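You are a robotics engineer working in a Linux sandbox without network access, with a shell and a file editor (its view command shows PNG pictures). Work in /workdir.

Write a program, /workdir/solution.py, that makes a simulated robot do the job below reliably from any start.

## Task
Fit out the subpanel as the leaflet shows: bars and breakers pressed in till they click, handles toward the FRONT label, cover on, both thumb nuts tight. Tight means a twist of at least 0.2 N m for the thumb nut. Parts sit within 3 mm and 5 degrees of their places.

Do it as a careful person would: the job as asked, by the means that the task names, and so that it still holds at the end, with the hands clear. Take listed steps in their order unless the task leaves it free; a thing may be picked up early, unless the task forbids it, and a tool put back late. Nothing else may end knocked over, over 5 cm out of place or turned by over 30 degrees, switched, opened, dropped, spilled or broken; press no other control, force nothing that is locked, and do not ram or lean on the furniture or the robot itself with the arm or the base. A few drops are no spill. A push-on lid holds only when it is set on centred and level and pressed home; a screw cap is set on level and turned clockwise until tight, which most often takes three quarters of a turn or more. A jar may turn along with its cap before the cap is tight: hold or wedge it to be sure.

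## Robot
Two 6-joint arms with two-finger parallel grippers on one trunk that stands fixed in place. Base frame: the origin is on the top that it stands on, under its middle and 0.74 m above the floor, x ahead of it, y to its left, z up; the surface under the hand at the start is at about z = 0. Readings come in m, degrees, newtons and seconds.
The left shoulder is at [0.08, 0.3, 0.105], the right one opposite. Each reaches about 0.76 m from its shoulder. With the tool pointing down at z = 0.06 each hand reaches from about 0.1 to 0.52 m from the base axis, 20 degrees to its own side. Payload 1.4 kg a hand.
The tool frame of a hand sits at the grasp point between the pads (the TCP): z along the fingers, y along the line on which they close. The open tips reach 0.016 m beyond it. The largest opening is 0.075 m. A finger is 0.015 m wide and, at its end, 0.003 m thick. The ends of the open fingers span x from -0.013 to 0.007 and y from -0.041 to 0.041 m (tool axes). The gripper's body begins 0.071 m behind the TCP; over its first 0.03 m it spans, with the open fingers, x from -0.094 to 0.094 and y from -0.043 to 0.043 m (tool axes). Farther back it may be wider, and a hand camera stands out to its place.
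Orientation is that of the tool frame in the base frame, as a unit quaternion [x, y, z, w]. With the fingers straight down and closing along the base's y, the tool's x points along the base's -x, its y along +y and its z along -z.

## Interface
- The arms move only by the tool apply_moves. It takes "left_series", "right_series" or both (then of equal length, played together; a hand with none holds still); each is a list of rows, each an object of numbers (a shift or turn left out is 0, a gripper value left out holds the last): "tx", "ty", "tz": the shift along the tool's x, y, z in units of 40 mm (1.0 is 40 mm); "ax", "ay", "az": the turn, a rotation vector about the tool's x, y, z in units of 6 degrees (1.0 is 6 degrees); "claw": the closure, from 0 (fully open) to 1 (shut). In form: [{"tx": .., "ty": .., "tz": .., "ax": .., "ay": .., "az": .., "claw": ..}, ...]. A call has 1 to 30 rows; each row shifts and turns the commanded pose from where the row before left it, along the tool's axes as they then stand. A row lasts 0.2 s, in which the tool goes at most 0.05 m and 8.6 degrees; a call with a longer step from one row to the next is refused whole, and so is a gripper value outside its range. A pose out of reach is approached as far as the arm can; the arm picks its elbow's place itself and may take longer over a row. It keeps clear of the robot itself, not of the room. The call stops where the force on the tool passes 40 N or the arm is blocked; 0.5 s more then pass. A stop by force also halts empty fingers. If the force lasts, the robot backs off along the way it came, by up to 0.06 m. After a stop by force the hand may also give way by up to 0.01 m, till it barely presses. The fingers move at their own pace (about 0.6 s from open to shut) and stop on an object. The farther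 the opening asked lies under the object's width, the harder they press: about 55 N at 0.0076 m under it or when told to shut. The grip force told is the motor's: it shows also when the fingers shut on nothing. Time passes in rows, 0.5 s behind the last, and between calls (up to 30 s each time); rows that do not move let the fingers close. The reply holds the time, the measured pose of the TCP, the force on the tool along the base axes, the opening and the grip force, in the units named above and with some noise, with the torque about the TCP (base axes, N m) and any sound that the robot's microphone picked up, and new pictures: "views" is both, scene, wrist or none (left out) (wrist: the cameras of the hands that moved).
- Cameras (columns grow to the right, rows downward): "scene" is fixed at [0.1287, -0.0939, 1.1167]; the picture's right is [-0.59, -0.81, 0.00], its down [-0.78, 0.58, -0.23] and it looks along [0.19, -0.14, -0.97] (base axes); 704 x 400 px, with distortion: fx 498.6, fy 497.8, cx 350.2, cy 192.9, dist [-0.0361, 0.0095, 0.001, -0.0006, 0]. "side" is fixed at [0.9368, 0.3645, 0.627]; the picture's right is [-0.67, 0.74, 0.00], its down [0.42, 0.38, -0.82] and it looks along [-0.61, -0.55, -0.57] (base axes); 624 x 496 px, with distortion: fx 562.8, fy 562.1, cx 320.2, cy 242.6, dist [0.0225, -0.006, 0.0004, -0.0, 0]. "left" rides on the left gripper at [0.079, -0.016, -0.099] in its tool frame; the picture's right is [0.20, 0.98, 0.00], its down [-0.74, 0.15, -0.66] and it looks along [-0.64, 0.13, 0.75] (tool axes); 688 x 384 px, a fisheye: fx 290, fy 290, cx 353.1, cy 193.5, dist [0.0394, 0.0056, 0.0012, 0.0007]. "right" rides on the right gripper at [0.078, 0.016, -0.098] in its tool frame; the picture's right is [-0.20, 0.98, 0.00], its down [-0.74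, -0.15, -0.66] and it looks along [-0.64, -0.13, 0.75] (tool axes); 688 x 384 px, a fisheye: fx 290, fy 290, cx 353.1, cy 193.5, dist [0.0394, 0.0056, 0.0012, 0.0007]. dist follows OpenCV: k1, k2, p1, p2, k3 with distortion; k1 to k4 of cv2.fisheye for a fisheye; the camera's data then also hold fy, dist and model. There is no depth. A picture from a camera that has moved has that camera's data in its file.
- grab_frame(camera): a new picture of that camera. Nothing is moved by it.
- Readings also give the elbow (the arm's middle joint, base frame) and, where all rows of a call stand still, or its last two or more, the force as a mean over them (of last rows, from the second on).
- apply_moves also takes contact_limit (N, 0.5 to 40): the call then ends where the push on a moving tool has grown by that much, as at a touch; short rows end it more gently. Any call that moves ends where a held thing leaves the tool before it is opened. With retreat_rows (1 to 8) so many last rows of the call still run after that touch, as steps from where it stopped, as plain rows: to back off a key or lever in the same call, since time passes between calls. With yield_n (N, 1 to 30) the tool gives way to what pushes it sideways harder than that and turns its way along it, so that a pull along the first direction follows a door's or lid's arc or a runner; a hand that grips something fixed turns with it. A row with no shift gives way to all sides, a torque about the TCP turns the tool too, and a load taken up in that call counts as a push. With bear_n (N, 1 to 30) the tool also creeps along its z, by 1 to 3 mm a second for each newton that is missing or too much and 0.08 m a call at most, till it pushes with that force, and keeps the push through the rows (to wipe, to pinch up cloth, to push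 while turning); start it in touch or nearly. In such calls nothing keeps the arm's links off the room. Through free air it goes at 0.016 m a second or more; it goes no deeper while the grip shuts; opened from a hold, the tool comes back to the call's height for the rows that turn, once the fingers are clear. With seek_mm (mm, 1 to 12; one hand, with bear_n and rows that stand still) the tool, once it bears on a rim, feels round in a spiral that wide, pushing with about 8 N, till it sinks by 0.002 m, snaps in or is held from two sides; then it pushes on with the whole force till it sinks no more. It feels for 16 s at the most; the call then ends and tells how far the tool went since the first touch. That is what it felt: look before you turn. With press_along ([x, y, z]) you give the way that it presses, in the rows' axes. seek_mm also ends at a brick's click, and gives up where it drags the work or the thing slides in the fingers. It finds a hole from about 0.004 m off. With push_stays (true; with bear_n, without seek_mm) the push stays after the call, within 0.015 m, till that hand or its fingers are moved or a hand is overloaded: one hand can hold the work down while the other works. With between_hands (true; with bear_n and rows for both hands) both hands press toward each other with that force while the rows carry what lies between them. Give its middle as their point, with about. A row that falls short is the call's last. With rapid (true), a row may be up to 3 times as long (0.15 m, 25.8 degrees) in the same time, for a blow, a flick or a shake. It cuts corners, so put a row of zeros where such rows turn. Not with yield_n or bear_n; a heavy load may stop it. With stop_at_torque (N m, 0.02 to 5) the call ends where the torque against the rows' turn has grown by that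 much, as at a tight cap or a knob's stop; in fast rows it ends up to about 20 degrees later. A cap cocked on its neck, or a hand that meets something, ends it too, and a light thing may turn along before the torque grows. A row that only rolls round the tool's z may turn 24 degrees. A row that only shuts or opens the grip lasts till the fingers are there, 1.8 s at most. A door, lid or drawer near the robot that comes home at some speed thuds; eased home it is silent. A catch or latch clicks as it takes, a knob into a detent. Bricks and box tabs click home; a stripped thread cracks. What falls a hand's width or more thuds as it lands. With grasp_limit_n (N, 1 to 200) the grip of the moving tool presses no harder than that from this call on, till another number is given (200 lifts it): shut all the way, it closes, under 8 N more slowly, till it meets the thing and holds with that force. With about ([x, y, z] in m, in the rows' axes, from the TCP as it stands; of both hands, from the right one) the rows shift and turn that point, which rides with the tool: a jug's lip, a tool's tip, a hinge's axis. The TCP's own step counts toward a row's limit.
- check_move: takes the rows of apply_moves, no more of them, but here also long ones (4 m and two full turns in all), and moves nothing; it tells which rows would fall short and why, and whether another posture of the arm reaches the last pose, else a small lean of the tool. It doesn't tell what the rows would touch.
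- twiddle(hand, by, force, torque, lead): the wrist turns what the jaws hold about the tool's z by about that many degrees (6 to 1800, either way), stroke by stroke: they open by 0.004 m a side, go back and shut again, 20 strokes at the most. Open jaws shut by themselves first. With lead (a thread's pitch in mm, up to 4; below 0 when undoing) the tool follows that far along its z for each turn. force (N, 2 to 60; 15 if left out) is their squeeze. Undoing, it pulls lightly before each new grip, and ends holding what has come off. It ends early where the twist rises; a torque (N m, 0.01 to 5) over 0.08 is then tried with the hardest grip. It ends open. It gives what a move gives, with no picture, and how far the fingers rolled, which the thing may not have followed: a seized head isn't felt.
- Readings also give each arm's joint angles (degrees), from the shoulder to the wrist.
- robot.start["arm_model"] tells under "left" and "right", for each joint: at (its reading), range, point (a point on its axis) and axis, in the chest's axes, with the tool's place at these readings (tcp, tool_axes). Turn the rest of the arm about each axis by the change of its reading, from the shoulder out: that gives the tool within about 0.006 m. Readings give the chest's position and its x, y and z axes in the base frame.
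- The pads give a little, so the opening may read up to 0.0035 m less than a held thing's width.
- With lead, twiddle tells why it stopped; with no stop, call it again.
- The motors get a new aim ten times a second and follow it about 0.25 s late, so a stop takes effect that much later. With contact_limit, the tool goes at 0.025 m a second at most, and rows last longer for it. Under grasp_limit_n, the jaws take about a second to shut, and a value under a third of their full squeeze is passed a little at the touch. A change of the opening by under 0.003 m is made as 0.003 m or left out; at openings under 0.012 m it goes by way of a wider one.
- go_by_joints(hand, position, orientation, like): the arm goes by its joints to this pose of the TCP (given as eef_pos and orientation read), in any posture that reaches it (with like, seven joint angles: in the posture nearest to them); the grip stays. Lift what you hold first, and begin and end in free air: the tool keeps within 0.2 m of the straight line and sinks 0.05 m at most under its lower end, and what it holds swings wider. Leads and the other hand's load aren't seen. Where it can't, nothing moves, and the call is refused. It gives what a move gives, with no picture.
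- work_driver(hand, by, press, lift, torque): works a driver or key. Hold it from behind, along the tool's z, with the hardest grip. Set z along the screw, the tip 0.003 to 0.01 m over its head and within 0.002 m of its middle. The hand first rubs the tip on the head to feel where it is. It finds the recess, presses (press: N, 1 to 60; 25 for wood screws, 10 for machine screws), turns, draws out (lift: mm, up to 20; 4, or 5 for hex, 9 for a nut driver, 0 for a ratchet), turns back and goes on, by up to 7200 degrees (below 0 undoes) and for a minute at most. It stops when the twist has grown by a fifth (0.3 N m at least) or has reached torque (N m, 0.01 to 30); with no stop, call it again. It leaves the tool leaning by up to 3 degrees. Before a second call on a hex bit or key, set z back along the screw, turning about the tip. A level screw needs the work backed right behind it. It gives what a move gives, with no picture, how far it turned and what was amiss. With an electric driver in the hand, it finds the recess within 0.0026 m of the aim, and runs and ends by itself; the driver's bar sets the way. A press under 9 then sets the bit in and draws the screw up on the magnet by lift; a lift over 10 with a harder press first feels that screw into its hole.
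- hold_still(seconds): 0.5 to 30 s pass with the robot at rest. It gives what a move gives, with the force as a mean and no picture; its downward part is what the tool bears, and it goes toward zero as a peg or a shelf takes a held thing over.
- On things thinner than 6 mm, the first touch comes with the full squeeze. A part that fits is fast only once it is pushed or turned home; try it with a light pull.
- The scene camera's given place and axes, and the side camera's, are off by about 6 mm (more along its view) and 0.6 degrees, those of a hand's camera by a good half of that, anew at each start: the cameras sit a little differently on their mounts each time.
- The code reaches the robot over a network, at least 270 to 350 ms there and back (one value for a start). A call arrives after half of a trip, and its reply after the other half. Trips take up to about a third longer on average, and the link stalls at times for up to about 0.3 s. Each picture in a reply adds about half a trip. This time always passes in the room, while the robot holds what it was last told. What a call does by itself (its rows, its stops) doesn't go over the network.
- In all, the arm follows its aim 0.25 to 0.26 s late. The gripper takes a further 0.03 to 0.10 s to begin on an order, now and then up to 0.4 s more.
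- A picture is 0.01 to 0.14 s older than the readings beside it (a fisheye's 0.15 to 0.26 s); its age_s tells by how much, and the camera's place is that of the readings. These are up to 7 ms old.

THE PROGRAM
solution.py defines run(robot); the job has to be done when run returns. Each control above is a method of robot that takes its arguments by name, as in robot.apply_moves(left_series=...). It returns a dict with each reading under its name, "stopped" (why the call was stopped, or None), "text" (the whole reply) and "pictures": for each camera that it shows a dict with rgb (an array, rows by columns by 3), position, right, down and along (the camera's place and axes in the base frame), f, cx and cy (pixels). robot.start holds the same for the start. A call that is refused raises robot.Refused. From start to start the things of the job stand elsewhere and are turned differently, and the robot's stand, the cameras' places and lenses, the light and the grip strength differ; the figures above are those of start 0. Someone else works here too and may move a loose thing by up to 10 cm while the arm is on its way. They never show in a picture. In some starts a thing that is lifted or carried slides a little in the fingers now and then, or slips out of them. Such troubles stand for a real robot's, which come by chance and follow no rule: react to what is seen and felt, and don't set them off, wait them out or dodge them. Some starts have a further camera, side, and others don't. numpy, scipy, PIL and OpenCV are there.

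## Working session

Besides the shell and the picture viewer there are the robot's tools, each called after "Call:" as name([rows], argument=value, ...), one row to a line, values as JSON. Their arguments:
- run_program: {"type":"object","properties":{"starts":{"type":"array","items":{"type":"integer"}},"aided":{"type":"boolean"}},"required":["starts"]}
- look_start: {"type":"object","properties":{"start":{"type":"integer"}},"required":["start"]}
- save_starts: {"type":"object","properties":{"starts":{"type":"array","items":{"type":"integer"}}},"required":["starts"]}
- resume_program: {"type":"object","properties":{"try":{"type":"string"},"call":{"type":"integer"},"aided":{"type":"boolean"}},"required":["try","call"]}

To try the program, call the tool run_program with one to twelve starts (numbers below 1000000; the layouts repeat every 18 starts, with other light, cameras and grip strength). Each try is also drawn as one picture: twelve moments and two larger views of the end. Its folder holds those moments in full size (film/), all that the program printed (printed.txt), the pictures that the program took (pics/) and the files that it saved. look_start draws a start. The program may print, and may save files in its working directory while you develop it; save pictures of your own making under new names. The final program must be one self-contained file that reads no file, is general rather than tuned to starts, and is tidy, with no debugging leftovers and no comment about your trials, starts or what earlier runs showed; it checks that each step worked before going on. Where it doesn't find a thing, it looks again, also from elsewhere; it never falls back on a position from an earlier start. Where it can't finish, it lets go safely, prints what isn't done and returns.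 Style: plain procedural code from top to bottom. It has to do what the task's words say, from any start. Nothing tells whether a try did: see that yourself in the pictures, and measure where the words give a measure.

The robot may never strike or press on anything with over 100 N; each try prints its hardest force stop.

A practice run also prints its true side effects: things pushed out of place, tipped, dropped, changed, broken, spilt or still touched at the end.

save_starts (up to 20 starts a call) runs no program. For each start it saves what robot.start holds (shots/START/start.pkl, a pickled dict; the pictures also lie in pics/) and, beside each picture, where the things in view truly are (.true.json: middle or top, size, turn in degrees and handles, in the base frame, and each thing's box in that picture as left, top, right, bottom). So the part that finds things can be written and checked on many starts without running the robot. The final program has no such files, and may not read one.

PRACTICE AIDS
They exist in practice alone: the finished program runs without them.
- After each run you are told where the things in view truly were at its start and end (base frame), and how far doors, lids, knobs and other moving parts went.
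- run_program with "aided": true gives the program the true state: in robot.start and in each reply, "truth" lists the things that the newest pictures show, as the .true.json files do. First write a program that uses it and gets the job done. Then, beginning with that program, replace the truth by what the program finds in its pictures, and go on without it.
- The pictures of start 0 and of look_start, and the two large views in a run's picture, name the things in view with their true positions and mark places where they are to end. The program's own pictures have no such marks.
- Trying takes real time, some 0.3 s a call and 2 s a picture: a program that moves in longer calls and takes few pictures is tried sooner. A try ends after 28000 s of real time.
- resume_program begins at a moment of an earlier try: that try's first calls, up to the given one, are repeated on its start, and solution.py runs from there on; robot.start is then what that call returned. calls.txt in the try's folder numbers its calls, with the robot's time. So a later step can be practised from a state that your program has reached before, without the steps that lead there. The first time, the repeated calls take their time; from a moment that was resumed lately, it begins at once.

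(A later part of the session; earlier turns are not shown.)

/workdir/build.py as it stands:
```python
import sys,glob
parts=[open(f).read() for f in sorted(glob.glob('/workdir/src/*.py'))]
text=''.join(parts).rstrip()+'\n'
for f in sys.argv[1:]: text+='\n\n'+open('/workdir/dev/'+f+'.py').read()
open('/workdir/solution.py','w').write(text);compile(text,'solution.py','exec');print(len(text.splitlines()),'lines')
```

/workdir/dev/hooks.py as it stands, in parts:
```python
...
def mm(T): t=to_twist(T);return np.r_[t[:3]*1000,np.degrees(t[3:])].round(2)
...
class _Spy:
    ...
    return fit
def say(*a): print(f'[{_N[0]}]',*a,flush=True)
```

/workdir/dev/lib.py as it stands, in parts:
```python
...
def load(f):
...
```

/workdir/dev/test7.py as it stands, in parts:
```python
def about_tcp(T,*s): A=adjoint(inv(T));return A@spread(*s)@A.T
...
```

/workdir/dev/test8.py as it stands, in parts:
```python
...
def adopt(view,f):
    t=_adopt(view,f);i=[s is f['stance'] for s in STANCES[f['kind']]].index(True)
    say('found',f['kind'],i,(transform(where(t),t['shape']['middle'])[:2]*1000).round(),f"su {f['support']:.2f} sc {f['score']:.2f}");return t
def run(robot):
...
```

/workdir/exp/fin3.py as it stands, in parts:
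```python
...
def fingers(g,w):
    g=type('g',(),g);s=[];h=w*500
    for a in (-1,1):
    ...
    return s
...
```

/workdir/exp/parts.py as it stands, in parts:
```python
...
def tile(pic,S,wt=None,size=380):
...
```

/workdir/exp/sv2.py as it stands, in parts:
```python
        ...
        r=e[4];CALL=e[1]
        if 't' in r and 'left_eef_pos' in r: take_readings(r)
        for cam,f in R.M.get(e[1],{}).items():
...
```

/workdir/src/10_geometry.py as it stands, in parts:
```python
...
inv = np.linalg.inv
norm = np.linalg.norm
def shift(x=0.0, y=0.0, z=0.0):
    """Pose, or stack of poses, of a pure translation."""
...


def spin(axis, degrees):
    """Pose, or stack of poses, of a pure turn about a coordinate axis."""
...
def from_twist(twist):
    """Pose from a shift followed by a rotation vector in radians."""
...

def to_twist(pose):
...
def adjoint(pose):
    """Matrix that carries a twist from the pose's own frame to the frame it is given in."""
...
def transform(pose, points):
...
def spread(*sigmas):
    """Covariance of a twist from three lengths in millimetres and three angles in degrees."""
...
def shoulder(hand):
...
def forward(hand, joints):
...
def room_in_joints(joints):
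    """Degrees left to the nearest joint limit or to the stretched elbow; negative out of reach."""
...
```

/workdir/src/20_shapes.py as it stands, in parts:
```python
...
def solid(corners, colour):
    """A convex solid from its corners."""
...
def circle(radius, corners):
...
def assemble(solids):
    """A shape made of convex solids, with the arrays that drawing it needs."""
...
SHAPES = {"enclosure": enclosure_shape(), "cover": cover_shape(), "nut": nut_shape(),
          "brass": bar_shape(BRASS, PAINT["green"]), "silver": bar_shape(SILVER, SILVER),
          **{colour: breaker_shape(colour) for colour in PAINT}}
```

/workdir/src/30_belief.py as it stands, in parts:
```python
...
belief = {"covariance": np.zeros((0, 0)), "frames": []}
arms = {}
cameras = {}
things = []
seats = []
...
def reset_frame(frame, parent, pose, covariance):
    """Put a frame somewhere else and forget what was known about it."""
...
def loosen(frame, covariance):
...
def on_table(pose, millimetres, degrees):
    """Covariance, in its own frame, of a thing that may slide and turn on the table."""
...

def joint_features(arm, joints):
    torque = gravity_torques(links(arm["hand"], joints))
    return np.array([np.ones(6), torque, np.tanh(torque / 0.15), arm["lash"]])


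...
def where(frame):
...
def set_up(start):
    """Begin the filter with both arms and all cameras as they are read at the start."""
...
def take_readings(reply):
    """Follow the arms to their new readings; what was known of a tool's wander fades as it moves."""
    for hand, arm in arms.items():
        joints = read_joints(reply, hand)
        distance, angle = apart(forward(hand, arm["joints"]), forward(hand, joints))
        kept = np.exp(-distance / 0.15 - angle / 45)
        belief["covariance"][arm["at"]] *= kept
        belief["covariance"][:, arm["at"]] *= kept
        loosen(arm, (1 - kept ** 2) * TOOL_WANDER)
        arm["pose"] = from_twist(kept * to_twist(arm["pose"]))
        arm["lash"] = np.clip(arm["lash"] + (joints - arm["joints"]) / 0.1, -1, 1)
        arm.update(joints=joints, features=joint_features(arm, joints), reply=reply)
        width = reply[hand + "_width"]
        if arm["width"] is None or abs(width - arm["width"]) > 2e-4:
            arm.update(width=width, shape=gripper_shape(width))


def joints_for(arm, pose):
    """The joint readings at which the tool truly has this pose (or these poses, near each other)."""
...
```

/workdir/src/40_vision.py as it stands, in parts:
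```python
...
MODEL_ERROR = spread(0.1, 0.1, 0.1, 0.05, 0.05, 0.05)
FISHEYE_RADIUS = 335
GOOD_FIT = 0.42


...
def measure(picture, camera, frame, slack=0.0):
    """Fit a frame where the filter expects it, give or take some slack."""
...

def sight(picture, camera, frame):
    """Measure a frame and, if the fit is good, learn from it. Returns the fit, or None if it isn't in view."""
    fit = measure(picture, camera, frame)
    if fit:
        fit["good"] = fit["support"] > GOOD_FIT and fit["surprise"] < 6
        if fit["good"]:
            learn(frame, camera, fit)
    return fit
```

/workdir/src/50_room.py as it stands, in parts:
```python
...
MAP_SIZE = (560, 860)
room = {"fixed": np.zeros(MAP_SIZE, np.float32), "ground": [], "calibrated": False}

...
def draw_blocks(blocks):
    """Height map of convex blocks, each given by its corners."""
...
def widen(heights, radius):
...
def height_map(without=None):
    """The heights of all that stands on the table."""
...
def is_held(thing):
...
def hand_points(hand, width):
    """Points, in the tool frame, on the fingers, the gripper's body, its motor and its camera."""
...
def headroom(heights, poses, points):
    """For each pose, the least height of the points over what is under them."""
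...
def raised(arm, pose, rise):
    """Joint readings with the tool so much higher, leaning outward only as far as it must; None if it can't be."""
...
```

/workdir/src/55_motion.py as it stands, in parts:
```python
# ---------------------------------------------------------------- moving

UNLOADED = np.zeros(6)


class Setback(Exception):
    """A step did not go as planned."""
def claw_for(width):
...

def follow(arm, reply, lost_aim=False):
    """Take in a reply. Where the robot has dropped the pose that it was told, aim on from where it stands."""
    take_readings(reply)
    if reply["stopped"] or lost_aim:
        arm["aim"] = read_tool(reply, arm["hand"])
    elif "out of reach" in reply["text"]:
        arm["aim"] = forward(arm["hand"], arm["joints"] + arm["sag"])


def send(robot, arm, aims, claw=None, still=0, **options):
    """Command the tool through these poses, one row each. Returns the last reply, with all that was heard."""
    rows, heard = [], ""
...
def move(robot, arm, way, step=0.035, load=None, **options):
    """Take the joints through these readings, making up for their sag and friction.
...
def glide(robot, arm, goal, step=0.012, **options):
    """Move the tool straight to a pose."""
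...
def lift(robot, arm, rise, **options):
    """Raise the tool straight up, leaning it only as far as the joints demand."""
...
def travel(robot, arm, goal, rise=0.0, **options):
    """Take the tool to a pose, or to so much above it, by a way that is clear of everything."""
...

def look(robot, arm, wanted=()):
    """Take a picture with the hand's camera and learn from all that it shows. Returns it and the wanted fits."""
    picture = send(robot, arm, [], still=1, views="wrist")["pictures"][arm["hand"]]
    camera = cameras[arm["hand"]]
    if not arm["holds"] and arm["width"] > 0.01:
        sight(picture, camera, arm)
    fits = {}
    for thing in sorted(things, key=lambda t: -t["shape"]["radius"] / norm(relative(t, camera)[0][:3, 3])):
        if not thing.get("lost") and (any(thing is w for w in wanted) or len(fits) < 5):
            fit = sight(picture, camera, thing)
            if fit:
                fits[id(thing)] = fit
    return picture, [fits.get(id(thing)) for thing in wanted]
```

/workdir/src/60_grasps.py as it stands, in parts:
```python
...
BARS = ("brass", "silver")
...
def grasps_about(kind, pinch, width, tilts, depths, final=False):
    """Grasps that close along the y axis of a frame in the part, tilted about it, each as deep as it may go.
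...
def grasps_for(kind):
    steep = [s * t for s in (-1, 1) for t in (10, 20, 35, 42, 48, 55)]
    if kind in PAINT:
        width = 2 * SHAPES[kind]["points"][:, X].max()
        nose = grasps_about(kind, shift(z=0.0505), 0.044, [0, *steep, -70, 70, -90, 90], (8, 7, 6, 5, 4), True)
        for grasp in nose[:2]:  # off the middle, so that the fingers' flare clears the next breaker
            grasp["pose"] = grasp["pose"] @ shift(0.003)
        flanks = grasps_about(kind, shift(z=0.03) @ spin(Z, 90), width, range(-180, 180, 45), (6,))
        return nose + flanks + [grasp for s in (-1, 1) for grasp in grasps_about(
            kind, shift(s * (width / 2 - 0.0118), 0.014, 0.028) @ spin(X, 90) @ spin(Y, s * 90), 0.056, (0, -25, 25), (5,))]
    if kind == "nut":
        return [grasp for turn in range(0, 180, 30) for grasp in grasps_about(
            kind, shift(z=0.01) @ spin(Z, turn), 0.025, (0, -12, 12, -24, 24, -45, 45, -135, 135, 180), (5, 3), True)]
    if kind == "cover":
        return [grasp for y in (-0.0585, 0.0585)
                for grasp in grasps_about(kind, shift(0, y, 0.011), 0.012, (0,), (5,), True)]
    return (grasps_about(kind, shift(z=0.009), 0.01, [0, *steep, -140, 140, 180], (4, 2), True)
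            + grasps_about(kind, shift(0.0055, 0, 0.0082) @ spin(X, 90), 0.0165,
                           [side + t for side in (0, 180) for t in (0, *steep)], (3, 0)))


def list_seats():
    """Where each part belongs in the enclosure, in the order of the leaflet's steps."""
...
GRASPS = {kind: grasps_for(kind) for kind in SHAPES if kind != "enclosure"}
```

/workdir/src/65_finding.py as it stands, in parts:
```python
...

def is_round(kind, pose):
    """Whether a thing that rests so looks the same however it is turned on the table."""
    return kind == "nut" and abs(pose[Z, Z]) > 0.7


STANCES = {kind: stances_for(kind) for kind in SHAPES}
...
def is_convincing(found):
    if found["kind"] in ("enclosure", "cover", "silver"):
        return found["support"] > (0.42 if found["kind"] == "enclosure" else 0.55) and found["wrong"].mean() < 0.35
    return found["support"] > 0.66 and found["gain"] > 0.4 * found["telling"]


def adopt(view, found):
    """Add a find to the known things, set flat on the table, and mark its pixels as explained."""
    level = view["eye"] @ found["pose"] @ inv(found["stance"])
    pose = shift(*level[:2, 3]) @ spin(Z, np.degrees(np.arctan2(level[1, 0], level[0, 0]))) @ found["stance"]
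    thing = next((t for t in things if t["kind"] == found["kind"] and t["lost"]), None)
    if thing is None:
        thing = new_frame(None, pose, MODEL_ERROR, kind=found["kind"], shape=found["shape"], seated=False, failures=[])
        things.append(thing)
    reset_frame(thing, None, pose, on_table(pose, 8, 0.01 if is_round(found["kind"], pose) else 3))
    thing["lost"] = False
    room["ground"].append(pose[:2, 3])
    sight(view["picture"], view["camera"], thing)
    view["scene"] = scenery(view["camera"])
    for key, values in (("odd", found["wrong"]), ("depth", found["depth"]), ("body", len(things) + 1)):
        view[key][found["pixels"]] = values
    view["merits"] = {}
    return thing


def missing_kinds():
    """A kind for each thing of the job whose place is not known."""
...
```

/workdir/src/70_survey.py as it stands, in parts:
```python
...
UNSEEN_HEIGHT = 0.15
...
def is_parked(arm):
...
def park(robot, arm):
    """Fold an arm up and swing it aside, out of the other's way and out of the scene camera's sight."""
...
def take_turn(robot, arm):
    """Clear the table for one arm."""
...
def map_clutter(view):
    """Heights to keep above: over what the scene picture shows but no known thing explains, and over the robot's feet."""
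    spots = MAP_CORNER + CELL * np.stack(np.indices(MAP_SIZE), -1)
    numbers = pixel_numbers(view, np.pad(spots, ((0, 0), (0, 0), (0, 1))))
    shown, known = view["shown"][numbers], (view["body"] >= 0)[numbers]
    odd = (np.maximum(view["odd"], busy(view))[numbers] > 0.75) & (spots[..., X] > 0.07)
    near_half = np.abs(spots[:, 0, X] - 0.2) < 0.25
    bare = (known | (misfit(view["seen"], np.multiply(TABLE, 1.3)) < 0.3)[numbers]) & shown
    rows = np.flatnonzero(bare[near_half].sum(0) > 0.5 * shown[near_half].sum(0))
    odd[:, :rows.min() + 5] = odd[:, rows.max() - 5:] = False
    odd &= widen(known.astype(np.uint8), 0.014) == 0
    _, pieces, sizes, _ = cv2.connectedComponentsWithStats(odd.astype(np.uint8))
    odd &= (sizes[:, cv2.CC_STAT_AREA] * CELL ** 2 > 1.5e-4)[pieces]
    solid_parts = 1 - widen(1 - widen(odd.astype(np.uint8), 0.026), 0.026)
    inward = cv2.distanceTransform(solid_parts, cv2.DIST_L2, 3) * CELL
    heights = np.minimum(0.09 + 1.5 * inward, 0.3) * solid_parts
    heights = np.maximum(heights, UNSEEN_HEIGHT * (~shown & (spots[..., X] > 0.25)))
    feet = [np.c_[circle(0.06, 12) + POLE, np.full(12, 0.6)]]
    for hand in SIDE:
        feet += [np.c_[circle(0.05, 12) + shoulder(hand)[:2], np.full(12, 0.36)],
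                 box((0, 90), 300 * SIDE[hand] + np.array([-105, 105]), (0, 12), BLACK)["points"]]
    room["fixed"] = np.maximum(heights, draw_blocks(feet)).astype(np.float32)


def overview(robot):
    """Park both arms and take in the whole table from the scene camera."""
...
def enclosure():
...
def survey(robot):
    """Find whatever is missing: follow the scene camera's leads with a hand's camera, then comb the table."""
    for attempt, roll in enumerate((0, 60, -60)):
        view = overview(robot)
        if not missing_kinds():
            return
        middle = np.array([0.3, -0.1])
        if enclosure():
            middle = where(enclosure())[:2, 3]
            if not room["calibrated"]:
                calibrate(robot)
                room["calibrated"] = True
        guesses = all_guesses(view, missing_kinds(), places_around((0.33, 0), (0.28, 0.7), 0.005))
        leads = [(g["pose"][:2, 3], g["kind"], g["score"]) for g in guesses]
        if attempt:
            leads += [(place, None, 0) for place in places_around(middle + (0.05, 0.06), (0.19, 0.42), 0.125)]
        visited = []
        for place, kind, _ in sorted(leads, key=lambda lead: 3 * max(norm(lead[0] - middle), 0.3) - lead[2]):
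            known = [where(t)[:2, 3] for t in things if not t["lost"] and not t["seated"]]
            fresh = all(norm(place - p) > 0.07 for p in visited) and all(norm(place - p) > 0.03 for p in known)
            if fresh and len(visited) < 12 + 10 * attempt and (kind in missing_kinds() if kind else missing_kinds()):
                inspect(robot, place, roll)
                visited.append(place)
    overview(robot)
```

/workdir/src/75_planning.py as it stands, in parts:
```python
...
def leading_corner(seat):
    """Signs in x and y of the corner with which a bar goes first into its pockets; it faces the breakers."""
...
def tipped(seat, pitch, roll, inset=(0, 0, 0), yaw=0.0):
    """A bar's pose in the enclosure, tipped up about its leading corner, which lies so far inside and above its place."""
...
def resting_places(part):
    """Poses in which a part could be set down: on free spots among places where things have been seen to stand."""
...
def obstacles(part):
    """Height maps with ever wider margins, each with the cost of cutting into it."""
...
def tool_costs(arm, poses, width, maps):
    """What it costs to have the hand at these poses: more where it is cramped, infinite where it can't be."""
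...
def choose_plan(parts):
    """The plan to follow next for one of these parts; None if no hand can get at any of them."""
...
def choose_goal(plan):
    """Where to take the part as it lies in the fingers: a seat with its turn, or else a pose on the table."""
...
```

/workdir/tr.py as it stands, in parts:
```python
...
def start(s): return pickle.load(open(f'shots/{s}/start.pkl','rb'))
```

View /workdir/shots/15/pics/000_scene.png

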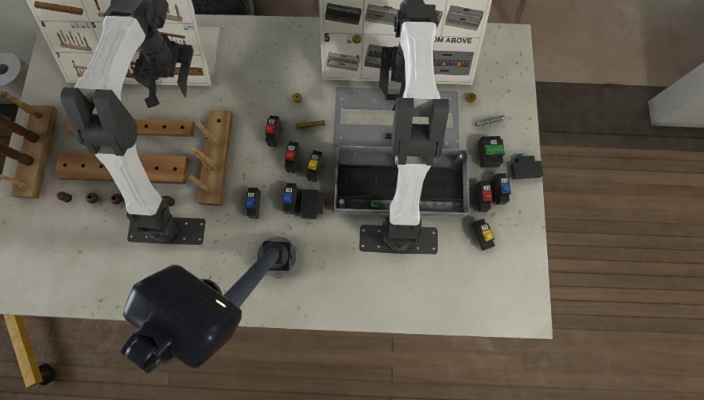

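```bash
cd /workdir; python - <<'EOF'
def sub(p,a,b,n=1):
    p='/workdir/src/'+p;s=open(p).read();assert s.count(a)>=1,(p,a);open(p,'w').write(s.replace(a,b))
sub('60_grasps.py','''        return nose + flanks + [grasp for s in (-1, 1) for grasp in grasps_about(
            kind, shift(s * (width / 2 - 0.0118), 0.014, 0.028) @ spin(X, 90) @ spin(Y, s * 90), 0.056, (0, -25, 25), (5,))]
''','''        for s, (y, height) in itertools.product((-1, 1), ((0.014, 0.056), (0.0315, 0.04), (-0.0315, 0.04))):
            pinch = shift(s * (width / 2 - 0.0118), y, height / 2) @ spin(X, 90) @ spin(Y, s * 90)
            flanks += grasps_about(kind, pinch, height, (0, -25, 25), (5,))
        return nose + flanks
''')
sub('70_survey.py','np.c_[circle(0.05, 12) + shoulder(hand)[:2], np.full(12, 0.36)]','np.c_[circle(0.03, 12) + shoulder(hand)[:2], np.full(12, 0.14)]')
sub('65_finding.py','''    if found["kind"] in ("enclosure", "cover", "silver"):
        return found["support"] > (0.42 if found["kind"] == "enclosure" else 0.55) and found["wrong"].mean() < 0.35
''','''    greys = {"enclosure": 0.42, "cover": 0.55, "silver": 0.7}
    if found["kind"] in greys:
        return found["support"] > greys[found["kind"]] and found["wrong"].mean() < 0.35
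''')
sub('65_finding.py','''    thing["lost"] = False
''','''    for other in things:
        other["lost"] = other["lost"] and other is not thing and other["parent"] is not thing
''')
sub('65_finding.py','''kind=found["kind"], shape=found["shape"], seated=False, failures=[])''','''kind=found["kind"], shape=found["shape"], lost=True, seated=False,
                          failures=[])''')
sub('65_finding.py','''if t["kind"] == found["kind"] and t["lost"]), None)''','''if t["kind"] == found["kind"] and t["lost"] and not t["seated"]), None)''')
sub('40_vision.py','''def sight(picture, camera, frame):
    """Measure a frame and, if the fit is good, learn from it. Returns the fit, or None if it isn't in view."""
    fit = measure(picture, camera, frame)
    if fit:
''','''def sight(picture, camera, frame, slack=None):
    """Measure a frame and, if the fit is good, learn from it. Returns the fit, or None if it isn't in view.

    With slack, a frame that fits clearly better a little off its place is taken to have slid there.
    """
    fit = measure(picture, camera, frame)
    if fit and slack is not None and (fit["support"] < 0.85 or fit["surprise"] > 4):
        slid = measure(picture, camera, frame, slack)
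        if slid and slid["support"] > max(fit["support"] + 0.06 * (fit["surprise"] < 4), SURE_FIT):
            loosen(frame, slack)
            fit = slid
    if fit:
''')
sub('40_vision.py','GOOD_FIT = 0.42\n','GOOD_FIT, SURE_FIT = 0.42, 0.55\n')
sub('30_belief.py','''def joint_features(''','''def about_tcp(pose, *sigmas):
    """Covariance, in its own frame, of a held thing that may shift along and turn about the tool's axes."""
    to_own = adjoint(inv(pose))
    return to_own @ spread(*sigmas) @ to_own.T


def joint_features(''')
sub('55_motion.py','''def follow(arm''','''def lose(thing):
    """Give up a thing's place, and keep above wherever it may be till the table has been surveyed again."""
    around = np.c_[circle(0.13 + thing["shape"]["radius"], 12) + where(thing)[:2, 3], np.full(12, 0.08)]
    room.update(fixed=np.maximum(room["fixed"], draw_blocks([around])), surveyed=False)
    for other in things:
        other["lost"] |= other is thing or other["parent"] is thing
    for arm in arms.values():
        if arm["holds"] is thing:
            arm["holds"] = None
            reset_frame(thing, None, where(thing), MODEL_ERROR)


def follow(arm''')
sub('55_motion.py','''        arm["aim"] = forward(arm["hand"], arm["joints"] + arm["sag"])
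''','''        arm["aim"] = forward(arm["hand"], arm["joints"] + arm["sag"])
    if arm["holds"] and arm["width"] < 0.5 * arm["held width"]:
        lose(arm["holds"])
        raise Setback("a part has slipped out of the fingers")
''')
sub('55_motion.py','''def look(robot, arm, wanted=()):''','''def slack_of(thing):
    """How far a thing may have slid, in the fingers or on what it rests on, since it was last seen."""
    if is_held(thing):
        return about_tcp(thing["pose"], 3, 0.3, 3, 1, 6, 1)
    turn = 0.01 if is_round(thing["kind"], where(thing)) else 0.25 / thing["shape"]["radius"]
    return on_table(where(thing), 4, turn)


def look(robot, arm, wanted=()):''')
sub('55_motion.py','''        if not thing.get("lost") and (any(thing is w for w in wanted) or len(fits) < 5):
            fit = sight(picture, camera, thing)
''','''        is_wanted = any(thing is w for w in wanted)
        if not thing["lost"] and (is_wanted or len(fits) < 4):
            fit = sight(picture, camera, thing, slack_of(thing) if is_wanted else None)
''')
sub('55_motion.py','''# ---------------------------------------------------------------- moving

UNLOADED = np.zeros(6)
''','''# ---------------------------------------------------------------- moving

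UNLOADED = np.zeros(6)
DOWNWARD = np.array([0, 0, -1.0, 0, 0, 0])
''')
sub('50_room.py','"calibrated": False}','"calibrated": False, "surveyed": False}')
sub('70_survey.py','''    for attempt, roll in enumerate((0, 60, -60)):
        view = overview(robot)
        if not missing_kinds():
            return
''','''    view = overview(robot)
    for attempt, roll in enumerate((0, 60, -60)):
        if not missing_kinds():
            break
''')
sub('70_survey.py','''                visited.append(place)
    overview(robot)
''','''                visited.append(place)
        view = overview(robot)
    room["surveyed"] = True
''')
EOF
cat > src/80_handling.py <<'EOF'
# ---------------------------------------------------------------- picking up and setting down

FULL_GRIP = 200


def confirm(robot, arm, wanted):
    """Look, and make sure that these things are where they are thought to be."""
    for _ in range(2):
        picture, fits = look(robot, arm, wanted)
        strays = [thing for thing, fit in zip(wanted, fits) if not (fit and fit["good"])]
        if not strays:
            return picture
    if not is_held(strays[0]):
        lose(strays[0])
    raise Setback(f"the {strays[0]['kind']} part is not seen where it should be")


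def settle_on(robot, arm, goal):
    """Go down the last stretch to a pose, and make up for it if the arm comes to rest short of it."""
    glide(robot, arm, goal, 0.006, load=UNLOADED)
    if (where(arm) - goal)[Z, 3] > 0.0015:
        glide(robot, arm, goal @ inv(where(arm)) @ goal, 0.006, load=UNLOADED)


def close_on(robot, arm, part, grasp, limit=FULL_GRIP):
    """Shut the fingers on a part, which centres it between them, and check by their opening that they have it."""
    send(robot, arm, [], claw=1.0, still=2, grasp_limit_n=limit)
    if not -0.005 < arm["width"] - grasp["width"] < 0.003:
        raise Setback(f"the fingers did not close on the {part['kind']} part as they should")
    pose = from_twist(to_twist(inv(where(arm)) @ where(part) @ grasp["pose"]) * (1, 0, 1, 0, 1, 0)) @ inv(grasp["pose"])
    reset_frame(part, arm, pose, about_tcp(pose, 1.5, 0.3, 1.5, 1.5, 2, 0.4))
    arm.update({"holds": part, "held width": arm["width"]})


def open_up(robot, arm, gap, parent=None):
    """Take the load off the arm and let go; the part then rests on the table, or in its parent."""
    part, arm["holds"] = arm["holds"], None
    move(robot, arm, arm["joints"], load=UNLOADED)
    pose = where(part)
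    send(robot, arm, [], claw=claw_for(arm["width"] + gap), still=2, grasp_limit_n=FULL_GRIP)
    reset_frame(part, parent, inv(where(parent)) @ pose, spread(1.5, 1.5, 1.5, 1.5, 1.5, 1.5))


def pick(robot, plan):
    """Fetch a part as planned, looking at it from above, from near by and in the fingers."""
    arm, part, grasp = plan["arm"], plan["part"], plan["grasp"]
    take_turn(robot, arm)
    goal = where(part) @ grasp["pose"]
    clear = -headroom(widen(height_map(), 0.012), goal[None], hand_points(arm["hand"], grasp["opening"]))[0] + 0.012
    travel(robot, arm, goal, max(clear, 0.045), claw=claw_for(grasp["opening"]), grasp_limit_n=FULL_GRIP)
    confirm(robot, arm, [part])
    for rise in (0.04, 0.018)[int(clear < 0.06):]:
        hover(robot, arm, where(part) @ grasp["pose"], rise)
        confirm(robot, arm, [part])
    settle_on(robot, arm, where(part) @ grasp["pose"])
    close_on(robot, arm, part, grasp)
    lift(robot, arm, 0.03)
    confirm(robot, arm, [part])


def hover(robot, arm, goal, rise):
    """Move the tool straight to so much above a pose."""
    joints = raised(arm, goal, rise)
    if joints is None:
        raise Setback("a pose is out of reach")
    move(robot, arm, joints, 0.012)


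def rest_on_table(part):
    """Take it that a part which was let go has settled into the stance nearest to its pose."""
    pose = where(part)
    stance = max(STANCES[part["kind"]], key=lambda s: s[Z, :3] @ pose[Z, :3])
    pose = levelled(pose, stance)
    reset_frame(part, None, pose, on_table(pose, 2, 0.01 if is_round(part["kind"], pose) else 3))


def set_down(robot, arm, pose):
    """Set the held part on the table in this pose and check that it stays so."""
    part = arm["holds"]
    travel(robot, arm, pose @ inv(part["pose"]), 0.025)
    look(robot, arm, [part])
    glide(robot, arm, shift(z=0.006) @ pose @ inv(part["pose"]), 0.008)
    glide(robot, arm, pose @ inv(part["pose"]), 0.004, load=2.5 * DOWNWARD)
    open_up(robot, arm, 0.018)
    rest_on_table(part)
    lift(robot, arm, 0.04)
    confirm(robot, arm, [part])


# ---------------------------------------------------------------- fitting the parts in

def tool_for(arm, pose):
    """The tool's pose, or poses, that give the held part this pose in the enclosure."""
    return where(enclosure()) @ pose @ inv(arm["holds"]["pose"])


def offset_from(part, pose):
    """The twist from a pose in the enclosure to a part, in the enclosure's axes."""
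    at = shift(*pose[:3, 3])
    return to_twist(inv(where(enclosure()) @ at) @ where(part) @ inv(pose) @ at)


def line_up(robot, arm, pose, rises, tolerance):
    """Bring the held part down over a pose in the enclosure, looking at both at each of these heights."""
    part = arm["holds"]
    travel(robot, arm, tool_for(arm, pose), rises[0])
    confirm(robot, arm, [part, enclosure()])
    for higher, rise in zip(rises, rises[1:]):
        for attempt in range(4):
            if attempt:
                glide(robot, arm, tool_for(arm, shift(z=min(higher, rise + 0.012)) @ pose), 0.008)
            glide(robot, arm, tool_for(arm, shift(z=rise) @ pose), 0.008)
            confirm(robot, arm, [part, enclosure()])
            miss = offset_from(part, shift(z=rise) @ pose)
            if norm(miss[:2]) + part["shape"]["radius"] * abs(miss[5]) / 2 < tolerance * (1 + attempt / 3):
                break
        if miss[Z] > 0.008:
            raise Setback(f"something is in the way of the {part['kind']} part")


def bear_on(robot, arm, poses, force, point=(0, 0, 0), step=0.005):
    """Take the held part through poses in the enclosure while a point of it pushes with a force along its axes."""
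    poses = np.reshape(poses, (-1, 4, 4))
    tools, base = tool_for(arm, poses), where(enclosure())
    force = np.tile(base[:3, :3] @ force, (len(poses), 1))
    levers = transform(base @ poses, [point])[:, 0] - tools[:, :3, 3]
    return move(robot, arm, joints_for(arm, tools), step, load=np.c_[force, np.cross(levers, force)], still=1)


def clicked(reply):
    return "snap" in reply["heard"] or "click" in reply["heard"]


def press_home(robot, arm, pose, heard=False):
    """Push the held part into its seat, harder and harder, till it clicks; without a click, try it with a pull."""
    for force in (12, 22, 30, 37):
        reply = bear_on(robot, arm, pose, (0, 0, -force))
        heard |= clicked(reply)
        if heard or reply["stopped"]:
            break
    bear_on(robot, arm, pose, (0, 0, 0))
    if not heard:
        bear_on(robot, arm, shift(z=0.004) @ pose, (0, 0, 3))
        confirm(robot, arm, [arm["holds"], enclosure()])
        if offset_from(arm["holds"], pose)[Z] > 0.002:
            raise Setback(f"the {arm['holds']['kind']} part did not click in")


def fit_breaker(robot, arm, seat, turn):
    line_up(robot, arm, seat["pose"], (0.075, 0.06, 0.02), 0.0014)
    glide(robot, arm, tool_for(arm, seat["pose"]), 0.004, load=UNLOADED)
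    press_home(robot, arm, seat["pose"])


def fit_bar(robot, arm, seat, turn):
    """The pockets leave no play, so one corner goes in first, is slid against their walls, and the rest follows."""
    signs = leading_corner(seat)
    corner = transform(turn, BAR_CORNER * signs)
    line_up(robot, arm, tipped(seat, 6, 15, (0.003, 0.002, 0)) @ turn, (0.04, 0.02, 0.009), 0.0015)
    stages = [([tipped(seat, 6, 15, (0.003, 0.002, 0.003))], (0, 0, 3), corner),
              ([tipped(seat, 6, 15, (0.003, 0.0005, 0.001))], (0, 2.2, 3), corner),
              ([tipped(seat, 6, 15, (0, 0.0005, 0.001))], (2.2, 2.2, 3), corner),
              ([tipped(seat, pitch, 15, (0, 0.0005, 0.001), 0.7) for pitch in (4, 2, 0)], (2.2, 2.2, 3), corner / 2),
              ([tipped(seat, 0, roll) for roll in (15, 10, 5, 0)], (1.1, 2.2, 5), (0, 0, 0))]
    heard = [clicked(bear_on(robot, arm, np.array(poses) @ turn, force * (signs - (0, 0, 1)), point))
             for poses, force, point in stages]
    press_home(robot, arm, seat["pose"] @ turn, any(heard))


def fit_cover(robot, arm, seat, turn):
    pose = seat["pose"] @ turn
    line_up(robot, arm, pose, (0.05, 0.038, 0.02), 0.0015)
    bear_on(robot, arm, [shift(z=0.01) @ pose, pose], (0, 0, 0))
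    bear_on(robot, arm, pose, (0, 0, -6), inv(arm["holds"]["pose"])[:3, 3] * (1, 1, 0))


def joined(shape, part, pose):
    """A shape with a part built into it."""
    return assemble(shape["solids"] + [solid(1000 * transform(pose, s["points"]), s["colour"]) for s in part["solids"]])


def fit_in(robot, arm, seat, turn):
    """Put the held part into its seat, let go, and look whether it sits there."""
    part, pose = arm["holds"], seat["pose"] @ turn
    {"cover": fit_cover, "brass": fit_bar, "silver": fit_bar}.get(seat["kind"], fit_breaker)(robot, arm, seat, turn)
    open_up(robot, arm, 0.009 if seat["kind"] in BARS else 0.013, enclosure())
    lift(robot, arm, 0.04)
    look(robot, arm, [part, enclosure()])
    miss = offset_from(part, pose)
    if norm(miss[:3]) > 0.003 or part["shape"]["radius"] * norm(miss[3:]) > 0.004:
        raise Setback(f"the {part['kind']} part does not sit in its place")
    SHAPES["enclosure"] = joined(SHAPES["enclosure"], part["shape"], pose)
    seat.update(part=part, done=True)
    part["seated"] = True
    if seat["kind"] != "cover":
        enclosure()["shape"] = SHAPES["enclosure"]
        things[:] = [thing for thing in things if thing is not part]


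# ---------------------------------------------------------------- the thumb nuts

NUT_GRASP = GRASPS["nut"][0]
NUT_PERCH = 0.0065
TIGHT = 0.35


def around_stud(arm, seat, height, start, end):
    """Joint readings that roll the tool about a stud, clockwise from above, between two readings of its last joint."""
    axis = where(enclosure()) @ seat["pose"] @ shift(z=height)
    angles = np.arange(360.0, -360, -5)
    joints = joints_for(arm, axis @ spin(Z, angles) @ NUT_GRASP["pose"])
    first = np.nanargmin(np.abs(joints[:72, 5] - start))
    count = np.argmax((joints[first:, 5] > end) | (room_in_joints(joints[first:]) < 1))
    return joints[first:first + max(count, 1)]


def start_nut(robot, arm, seat, turn):
    """Set the held nut on its stud and give it a first turn, so that it can't fall off."""
    nut, pose = arm["holds"], seat["pose"] @ turn
    line_up(robot, arm, pose, (0.045, 0.028, 0.016), 0.001)
    bear_on(robot, arm, shift(z=NUT_PERCH) @ pose, (0, 0, -5))
    bear_on(robot, arm, shift(z=NUT_PERCH) @ pose @ spin(Z, -np.arange(0.0, 121, 5)), (0, 0, -5), step=0.03)
    bear_on(robot, arm, shift(z=NUT_PERCH + 0.004) @ pose @ spin(Z, -120), (0, 0, 3))
    confirm(robot, arm, [nut, enclosure()])
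    miss = offset_from(nut, pose)
    if miss[Z] > NUT_PERCH + 0.002 or norm(miss[:2]) > 0.003:
        raise Setback("the nut did not take on its stud")
    open_up(robot, arm, 0.012, enclosure())
    reset_frame(nut, enclosure(), seat["pose"] @ shift(z=miss[Z]), spread(0.3, 0.3, 1, 0.3, 0.3, 0.01))
    nut["seated"], seat["part"] = True, nut


def run_down(robot, arm, seat):
    """Turn a nut down its stud, stroke by stroke, till it resists; the fingers are left on it."""
    nut = seat["part"]
    for _ in range(24):
        height = nut["pose"][Z, 3] - seat["pose"][Z, 3]
        move(robot, arm, around_stud(arm, seat, height, -100, arm["joints"][5])[::-1], 0.03)
        loosen(nut, spread(0.1, 0.1, 0.8, 0.1, 0.1, 0.01))
        confirm(robot, arm, [nut])
        stroke = around_stud(arm, seat, nut["pose"][Z, 3] - seat["pose"][Z, 3], -100, 90)
        send(robot, arm, [], claw=1.0, still=1, grasp_limit_n=12)
        if move(robot, arm, stroke, 0.03, load=2 * DOWNWARD, stop_at_torque=0.12)["stopped"]:
            return
        send(robot, arm, [], claw=claw_for(0.036), still=2)
    raise Setback("the nut does not run down")


def tighten(robot, arm, seat):
    """Run a nut down and twist it on till it stands still under a tight twist."""
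    run_down(robot, arm, seat)
    send(robot, arm, [], claw=1.0, still=1, grasp_limit_n=40)
    twist = 0.15
    for _ in range(12):
        before = arm["joints"][5]
        reply = move(robot, arm, arm["joints"], load=np.array([0, 0, 0, 0, 0, -twist]), still=2)
        if reply[arm["hand"] + "_wrist_torque"][Z] > TIGHT:
            seat["done"] = True
            break
        twist += 0.07
    move(robot, arm, arm["joints"], load=UNLOADED)
    send(robot, arm, [], claw=claw_for(0.04), still=2, grasp_limit_n=FULL_GRIP)
    lift(robot, arm, 0.03)


EOF
cat > src/90_main.py <<'EOF'
# ---------------------------------------------------------------- the job

MOST_SETBACKS = 25


def move_one_part(robot, plan):
    """Fetch a part and take it to its seat, or set it down so that it is easier to fetch for that."""
    arm, part = plan["arm"], plan["part"]
    attempt = (arm["hand"], plan["number"])
    part["failures"].append(attempt)
    pick(robot, plan)
    goal = choose_goal(plan)
    if goal["seat"]:
        goal["seat"]["failures"].append(arm["hand"])
        (start_nut if part["kind"] == "nut" else fit_in)(robot, arm, goal["seat"], goal["turn"])
        if part["kind"] == "nut":
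            tighten(robot, arm, goal["seat"])
    else:
        set_down(robot, arm, goal["pose"])
    part["failures"].remove(attempt)


def free_hands(robot):
    """Set down what is held, open the fingers and draw the hands up."""
    for arm in arms.values():
        part = arm["holds"]
        if part:
            lift(robot, arm, 0.07)
            look(robot, arm, [part])
            places = resting_places(part)
            costs = tool_costs(arm, places @ inv(part["pose"]), arm["width"] + 0.018, obstacles(part))
            set_down(robot, arm, places[(costs + 0.5 * (places[:, Z, Z] < 0.7)).argmin()])
        elif not is_parked(arm):
            send(robot, arm, [], claw=claw_for(arm["width"] + 0.012), still=2, grasp_limit_n=FULL_GRIP)
            lift(robot, arm, 0.04)


def next_plan():
    """A plan for a part of the leaflet's first unfinished step; None if there is none."""
    step = min(seat["step"] for seat in seats if not seat["done"])
    kinds = {seat["kind"] for seat in seats if seat["step"] == step}
    parts = [thing for thing in things if thing["kind"] in kinds and not thing["lost"] and not thing["seated"]]
    return choose_plan(parts) if parts and enclosure() else None


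def work(robot):
    setbacks, troubled = 0, False
    while setbacks < MOST_SETBACKS and not all(seat["done"] for seat in seats):
        try:
            if troubled:
                free_hands(robot)
                troubled = False
            if not room["surveyed"]:
                survey(robot)
            plan = next_plan()
            if plan is None:
                return
            move_one_part(robot, plan)
        except (Setback, robot.Refused) as trouble:
            print("Setback:", trouble)
            setbacks, troubled = setbacks + 1, True


def run(robot):
    set_up(robot.start)
    seats[:] = list_seats()
    room["fixed"] = np.full(MAP_SIZE, UNSEEN_HEIGHT, np.float32)
    for hand, arm in arms.items():
        sight(robot.start["pictures"][hand], cameras[hand], arm)
    work(robot)
    for arm in arms.values():
        park(robot, arm)
    undone = [seat["kind"] for seat in seats if not seat["done"]]
    print("Not done: " + ", ".join(undone) if undone else "The subpanel is fitted out.")
EOF
python - <<'EOF'
def sub(p,a,b,n=1):
    p='/workdir/src/'+p;s=open(p).read();assert s.count(a)>=1,(p,a);open(p,'w').write(s.replace(a,b))
sub('65_finding.py','''    level = view["eye"] @ found["pose"] @ inv(found["stance"])
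    pose = shift(*level[:2, 3]) @ spin(Z, np.degrees(np.arctan2(level[1, 0], level[0, 0]))) @ found["stance"]
''','''    pose = levelled(view["eye"] @ found["pose"], found["stance"])
''')
sub('65_finding.py','''def is_round(''','''def levelled(pose, stance):
    """The pose flat on the table, in this stance, that is nearest to a pose."""
    level = pose @ inv(stance)
    return shift(*level[:2, 3]) @ spin(Z, np.degrees(np.arctan2(level[1, 0], level[0, 0]))) @ stance


def is_round(''')
EOF
sed -i 's/circle(0.05, 12) + shoulder(hand)\[:2\], np.full(12, 0.36)/circle(0.03, 12) + shoulder(hand)[:2], np.full(12, 0.14)/' exp/pl1.py
export OMP_NUM_THREADS=1; (timeout 550 python exp/pl1.py 1 > /tmp/a.txt 2>&1 &  timeout 550 python exp/pl1.py 15 > /tmp/b.txt 2>&1; wait); cat /tmp/a.txt /tmp/b.txt; grep -h "stop" runs/015_start0/printed.txt | tail -3; cat dev/replay.py; tail -12 runs/015_start0/printed.txt
```

```text
1 21 15 cover yaw 0 br0R:0.7 si0R>0:1.5 si0R:0.1 re0R:0.1 re0R:0.1 gr0R:0.2 bl0R:0.2 re0R:0.2 bl0R:0.2 bl0R:0.2 bl0R>0:1.2 bl0R:0.0 ye2L>0:2.1 ye0R:0.3 ye2R>0:2.2 ye0R:0.2 re2R>2:3.2 re2R>0:1.7 re0R:0.0 co0R:0.1 nu0R:0.1
15 19 9 cover yaw 0 si0R:0.5 br0R:0.6 bl0R:0.1 re0R:0.1 ye0R:0.2 re0R:0.2 bl0R:0.4 ye0R:0.5 bl0R:0.6 re0R:0.6 gr0R>0:1.3 gr0R:0.1 re1L>0:2.3 re0R:0.6 bl2R>2:3.3 bl2R>0:2.1 bl0R:0.4 co0R:0.2 nu0R:0.0
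[1] first 0.06 F [0.4, 1.0, 3.9] w 0.0245 g 54.9 stop None  [] []
[61] 11 [151.86  62.64  58.26  -0.28   2.06  -0.  ] 0.83 [ 1.27  0.2  -1.1 ] (0.0248, 15.9) 1.9 -74.3 -0.09 [0.03, 0.07, -0.07] stopped in row 5 (right hand): the torque grew by the amount asked; the commanded pose is now the measured one ['stopped in row 5 (right hand): the torque grew by the amount asked; the commanded pose is now the measured one']
exec(open('/workdir/dev/lg.py').read().split("if __name__")[0])
class Done(Exception): pass
class Replay:
    Refused=KeyError
    def __init__(s,d):
        s.L=readlog(d);s.M=picmap(d,s.L);s.calls=[e for e in s.L if e[0]=='call'];s.i=0
        st=[e for e in s.L if e[0]=='start']
        s.start=dict(st[0][1]) if st else start(int(d.split('start')[1]));s.start['pictures']={c:load(f) for c,f in s.M[0].items()}
        if 'truth' not in s.start: s.start['truth']=truth(int(d.split('start')[1])%18)
    def __getattr__(s,name):
        def g(**k):
            if s.i>=len(s.calls): raise Done
            e=s.calls[s.i];s.i+=1;r=dict(e[4]);r['pictures']={c:load(f) for c,f in s.M.get(e[1],{}).items()};return r
        return g
[64] 0.1 -74.21 0.1 [0.02, 0.05, 0.01] 31.0 []
[65] 0.2 -74.15 0.19 [0.05, 0.1, 0.06] 31.3 []
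[66] 0.2 -74.14 0.2 [0.01, 0.08, 0.09] 30.9 []
[67] 0.3 -73.91 0.26 [0.1, 0.22, 0.14] 31.7 []
[68] 0.3 -73.81 0.28 [0.1, 0.19, 0.11] 31.3 []
[69] 0.3 -73.48 0.24 [0.12, 0.18, 0.18] 31.0 []
[70] 0.3 -73.35 0.28 [0.04, 0.18, 0.13] 31.3 []
[71] 0.4 -72.53 0.26 [0.07, 0.15, 0.2] 31.5 []
[72] 0.4 -72.02 0.31 [0.16, 0.21, 0.18] 30.9 []
[73] 0.4 -71.49 0.31 [-0.05, -0.02, 0.22] 30.4 []
[74] 0 -71.52 0.0 [0.12, 0.14, -0.02] 31.4 []
[77] [151.6   61.98  58.16  -0.16   2.07  -0.  ]
```

```bash
cd /workdir; sed -i 's/features=joint_features(arm, joints), reply=reply)/features=joint_features(arm, joints))/' src/30_belief.py
cat > dev/trace.py <<'EOF'
import traceback as _tb, glob as _gl
_T0=_tm.time();_LAST={}
def say(*a):
    with open('trace.txt','a') as o: print(f'[{_N[0]}]',*a,file=o)
def checkpoint(name):
    r=dict(room,fixed=room['fixed'].astype(np.float16))
    import gzip;_pk.dump((belief,arms,cameras,things,r,seats,SHAPES['enclosure']),gzip.open(f'cp_{_N[0]}.pkl','wb',1))
def restore(robot,f):
    import gzip;b,a,c,t,r,s,sh=_pk.load(gzip.open(f,'rb'));seats[:]=s;SHAPES['enclosure']=sh;belief.update(b);arms.update(a);cameras.update(c);things[:]=t;room.update(r);room['fixed']=room['fixed'].astype(np.float32)
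    if robot is not None and 'left_eef_pos' in robot.start: take_readings(robot.start)
def stance_of(k,T): return int(np.argmax([st[2,:3]@T[2,:3] for st in STANCES[k]]))
def xy(T): return (T[:2,3]*1000).round().astype(int)
def r1(v): return np.round(v,1).tolist()
def wrap(name,before=None,after=None):
    f=globals()[name]
    def g(*a,**k):
        if before: before(*a,**k)
        r=f(*a,**k)
        if after: after(r,*a,**k)
        return r
    globals()[name]=g
def _plan(robot,p):
    checkpoint('');part=p['part'];g=p['grasp']
    say(f"== {part['kind']} st{stance_of(part['kind'],where(part))} {xy(where(part))} {p['arm']['hand']} g{p['number']} cost {p['cost']:.1f} real {_tm.time()-_T0:.0f} cpu {_tm.process_time():.0f} t {_LAST.get('t',0):.0f}")
wrap('move_one_part',_plan)
wrap('survey',lambda r:(checkpoint(''),say('== survey',missing_kinds())),lambda o,r:say('surveyed, missing',missing_kinds(),f"real {_tm.time()-_T0:.0f}"))
wrap('adopt',None,lambda t,view,f:say('found',f['kind'],stance_of(f['kind'],f['stance']),xy(where(t)@shift(*t['shape']['middle'])),f"su {f['support']:.2f} sc {f['score']:.2f}"))
wrap('choose_goal',None,lambda g,p:say(' goal',[s is g['seat'] for s in seats].index(True) if g['seat'] else f"table st{stance_of(p['part']['kind'],g['pose'])} {xy(g['pose'])}",'in hand',r1(mm(p['part']['pose']@p['grasp']['pose']))))
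wrap('look',None,lambda r,robot,arm,wanted=():wanted and say('  look',' '.join(f"{t['kind'][:3]} {f['support']:.2f}/{f['surprise']:.1f}/{f['count']:.0f}{'' if f['good'] else ' BAD'}" if f else t['kind'][:3]+' NONE' for t,f in zip(wanted,r[1]))))
wrap('offset_from',None,lambda r,*a:say('  off',r1(np.r_[r[:3]*1000,np.degrees(r[3:])])))
wrap('close_on',lambda robot,arm,part,grasp,*a:say('  down',r1(mm(inv(where(part)@grasp['pose'])@where(arm)))),lambda r,robot,arm,*a:say('  width',arm['width']))
wrap('bear_on',None,lambda r,robot,arm,poses,force,*a,**k:say('  bear',r1(force),'F',r.get(arm['hand']+'_force'),'off',r1(mm(inv(where(enclosure())@np.reshape(poses,(-1,4,4))[-1])@where(arm['holds'])))))
wrap('lose',lambda t:say('LOST',t['kind'],(where(t)[:3,3]*1000).round()))
wrap('free_hands',lambda r:(checkpoint(''),say('== free hands')))
wrap('tighten',lambda *a:(checkpoint(''),say('== tighten')))
_take=take_readings
def take_readings(r):
    _take(r);_LAST['t']=r['t']
    for l in r.get('text','').splitlines():
        if not l.startswith(('left','right','chest','t:')) and l.strip(): say('  >>',l[:170])
_print=print
def print(*a,**k):
    _print(*a,**k)
    if 'file' not in k: say('PRINT',*a)
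_run=run
def run(robot):
    robot=_Spy(robot)
    try:
        if robot.start.get('t',1)>0:
            exec(open('/workdir/dev/resume.py').read(),globals(),dict(robot=robot))
        else: _run(robot)
    except Exception:
        say(_tb.format_exc());raise
    finally: checkpoint('');say(f"END real {_tm.time()-_T0:.0f} cpu {_tm.process_time():.0f} t {_LAST.get('t',0):.0f}")
EOF
python - <<'EOF'
s=open('/workdir/dev/hooks.py').read();s=s.replace("def say(*a): print(f'[{_N[0]}]',*a,flush=True)\n","");open('/workdir/dev/hooks.py','w').write(s)
EOF
python build.py hooks trace
```

```text
1998 lines
```

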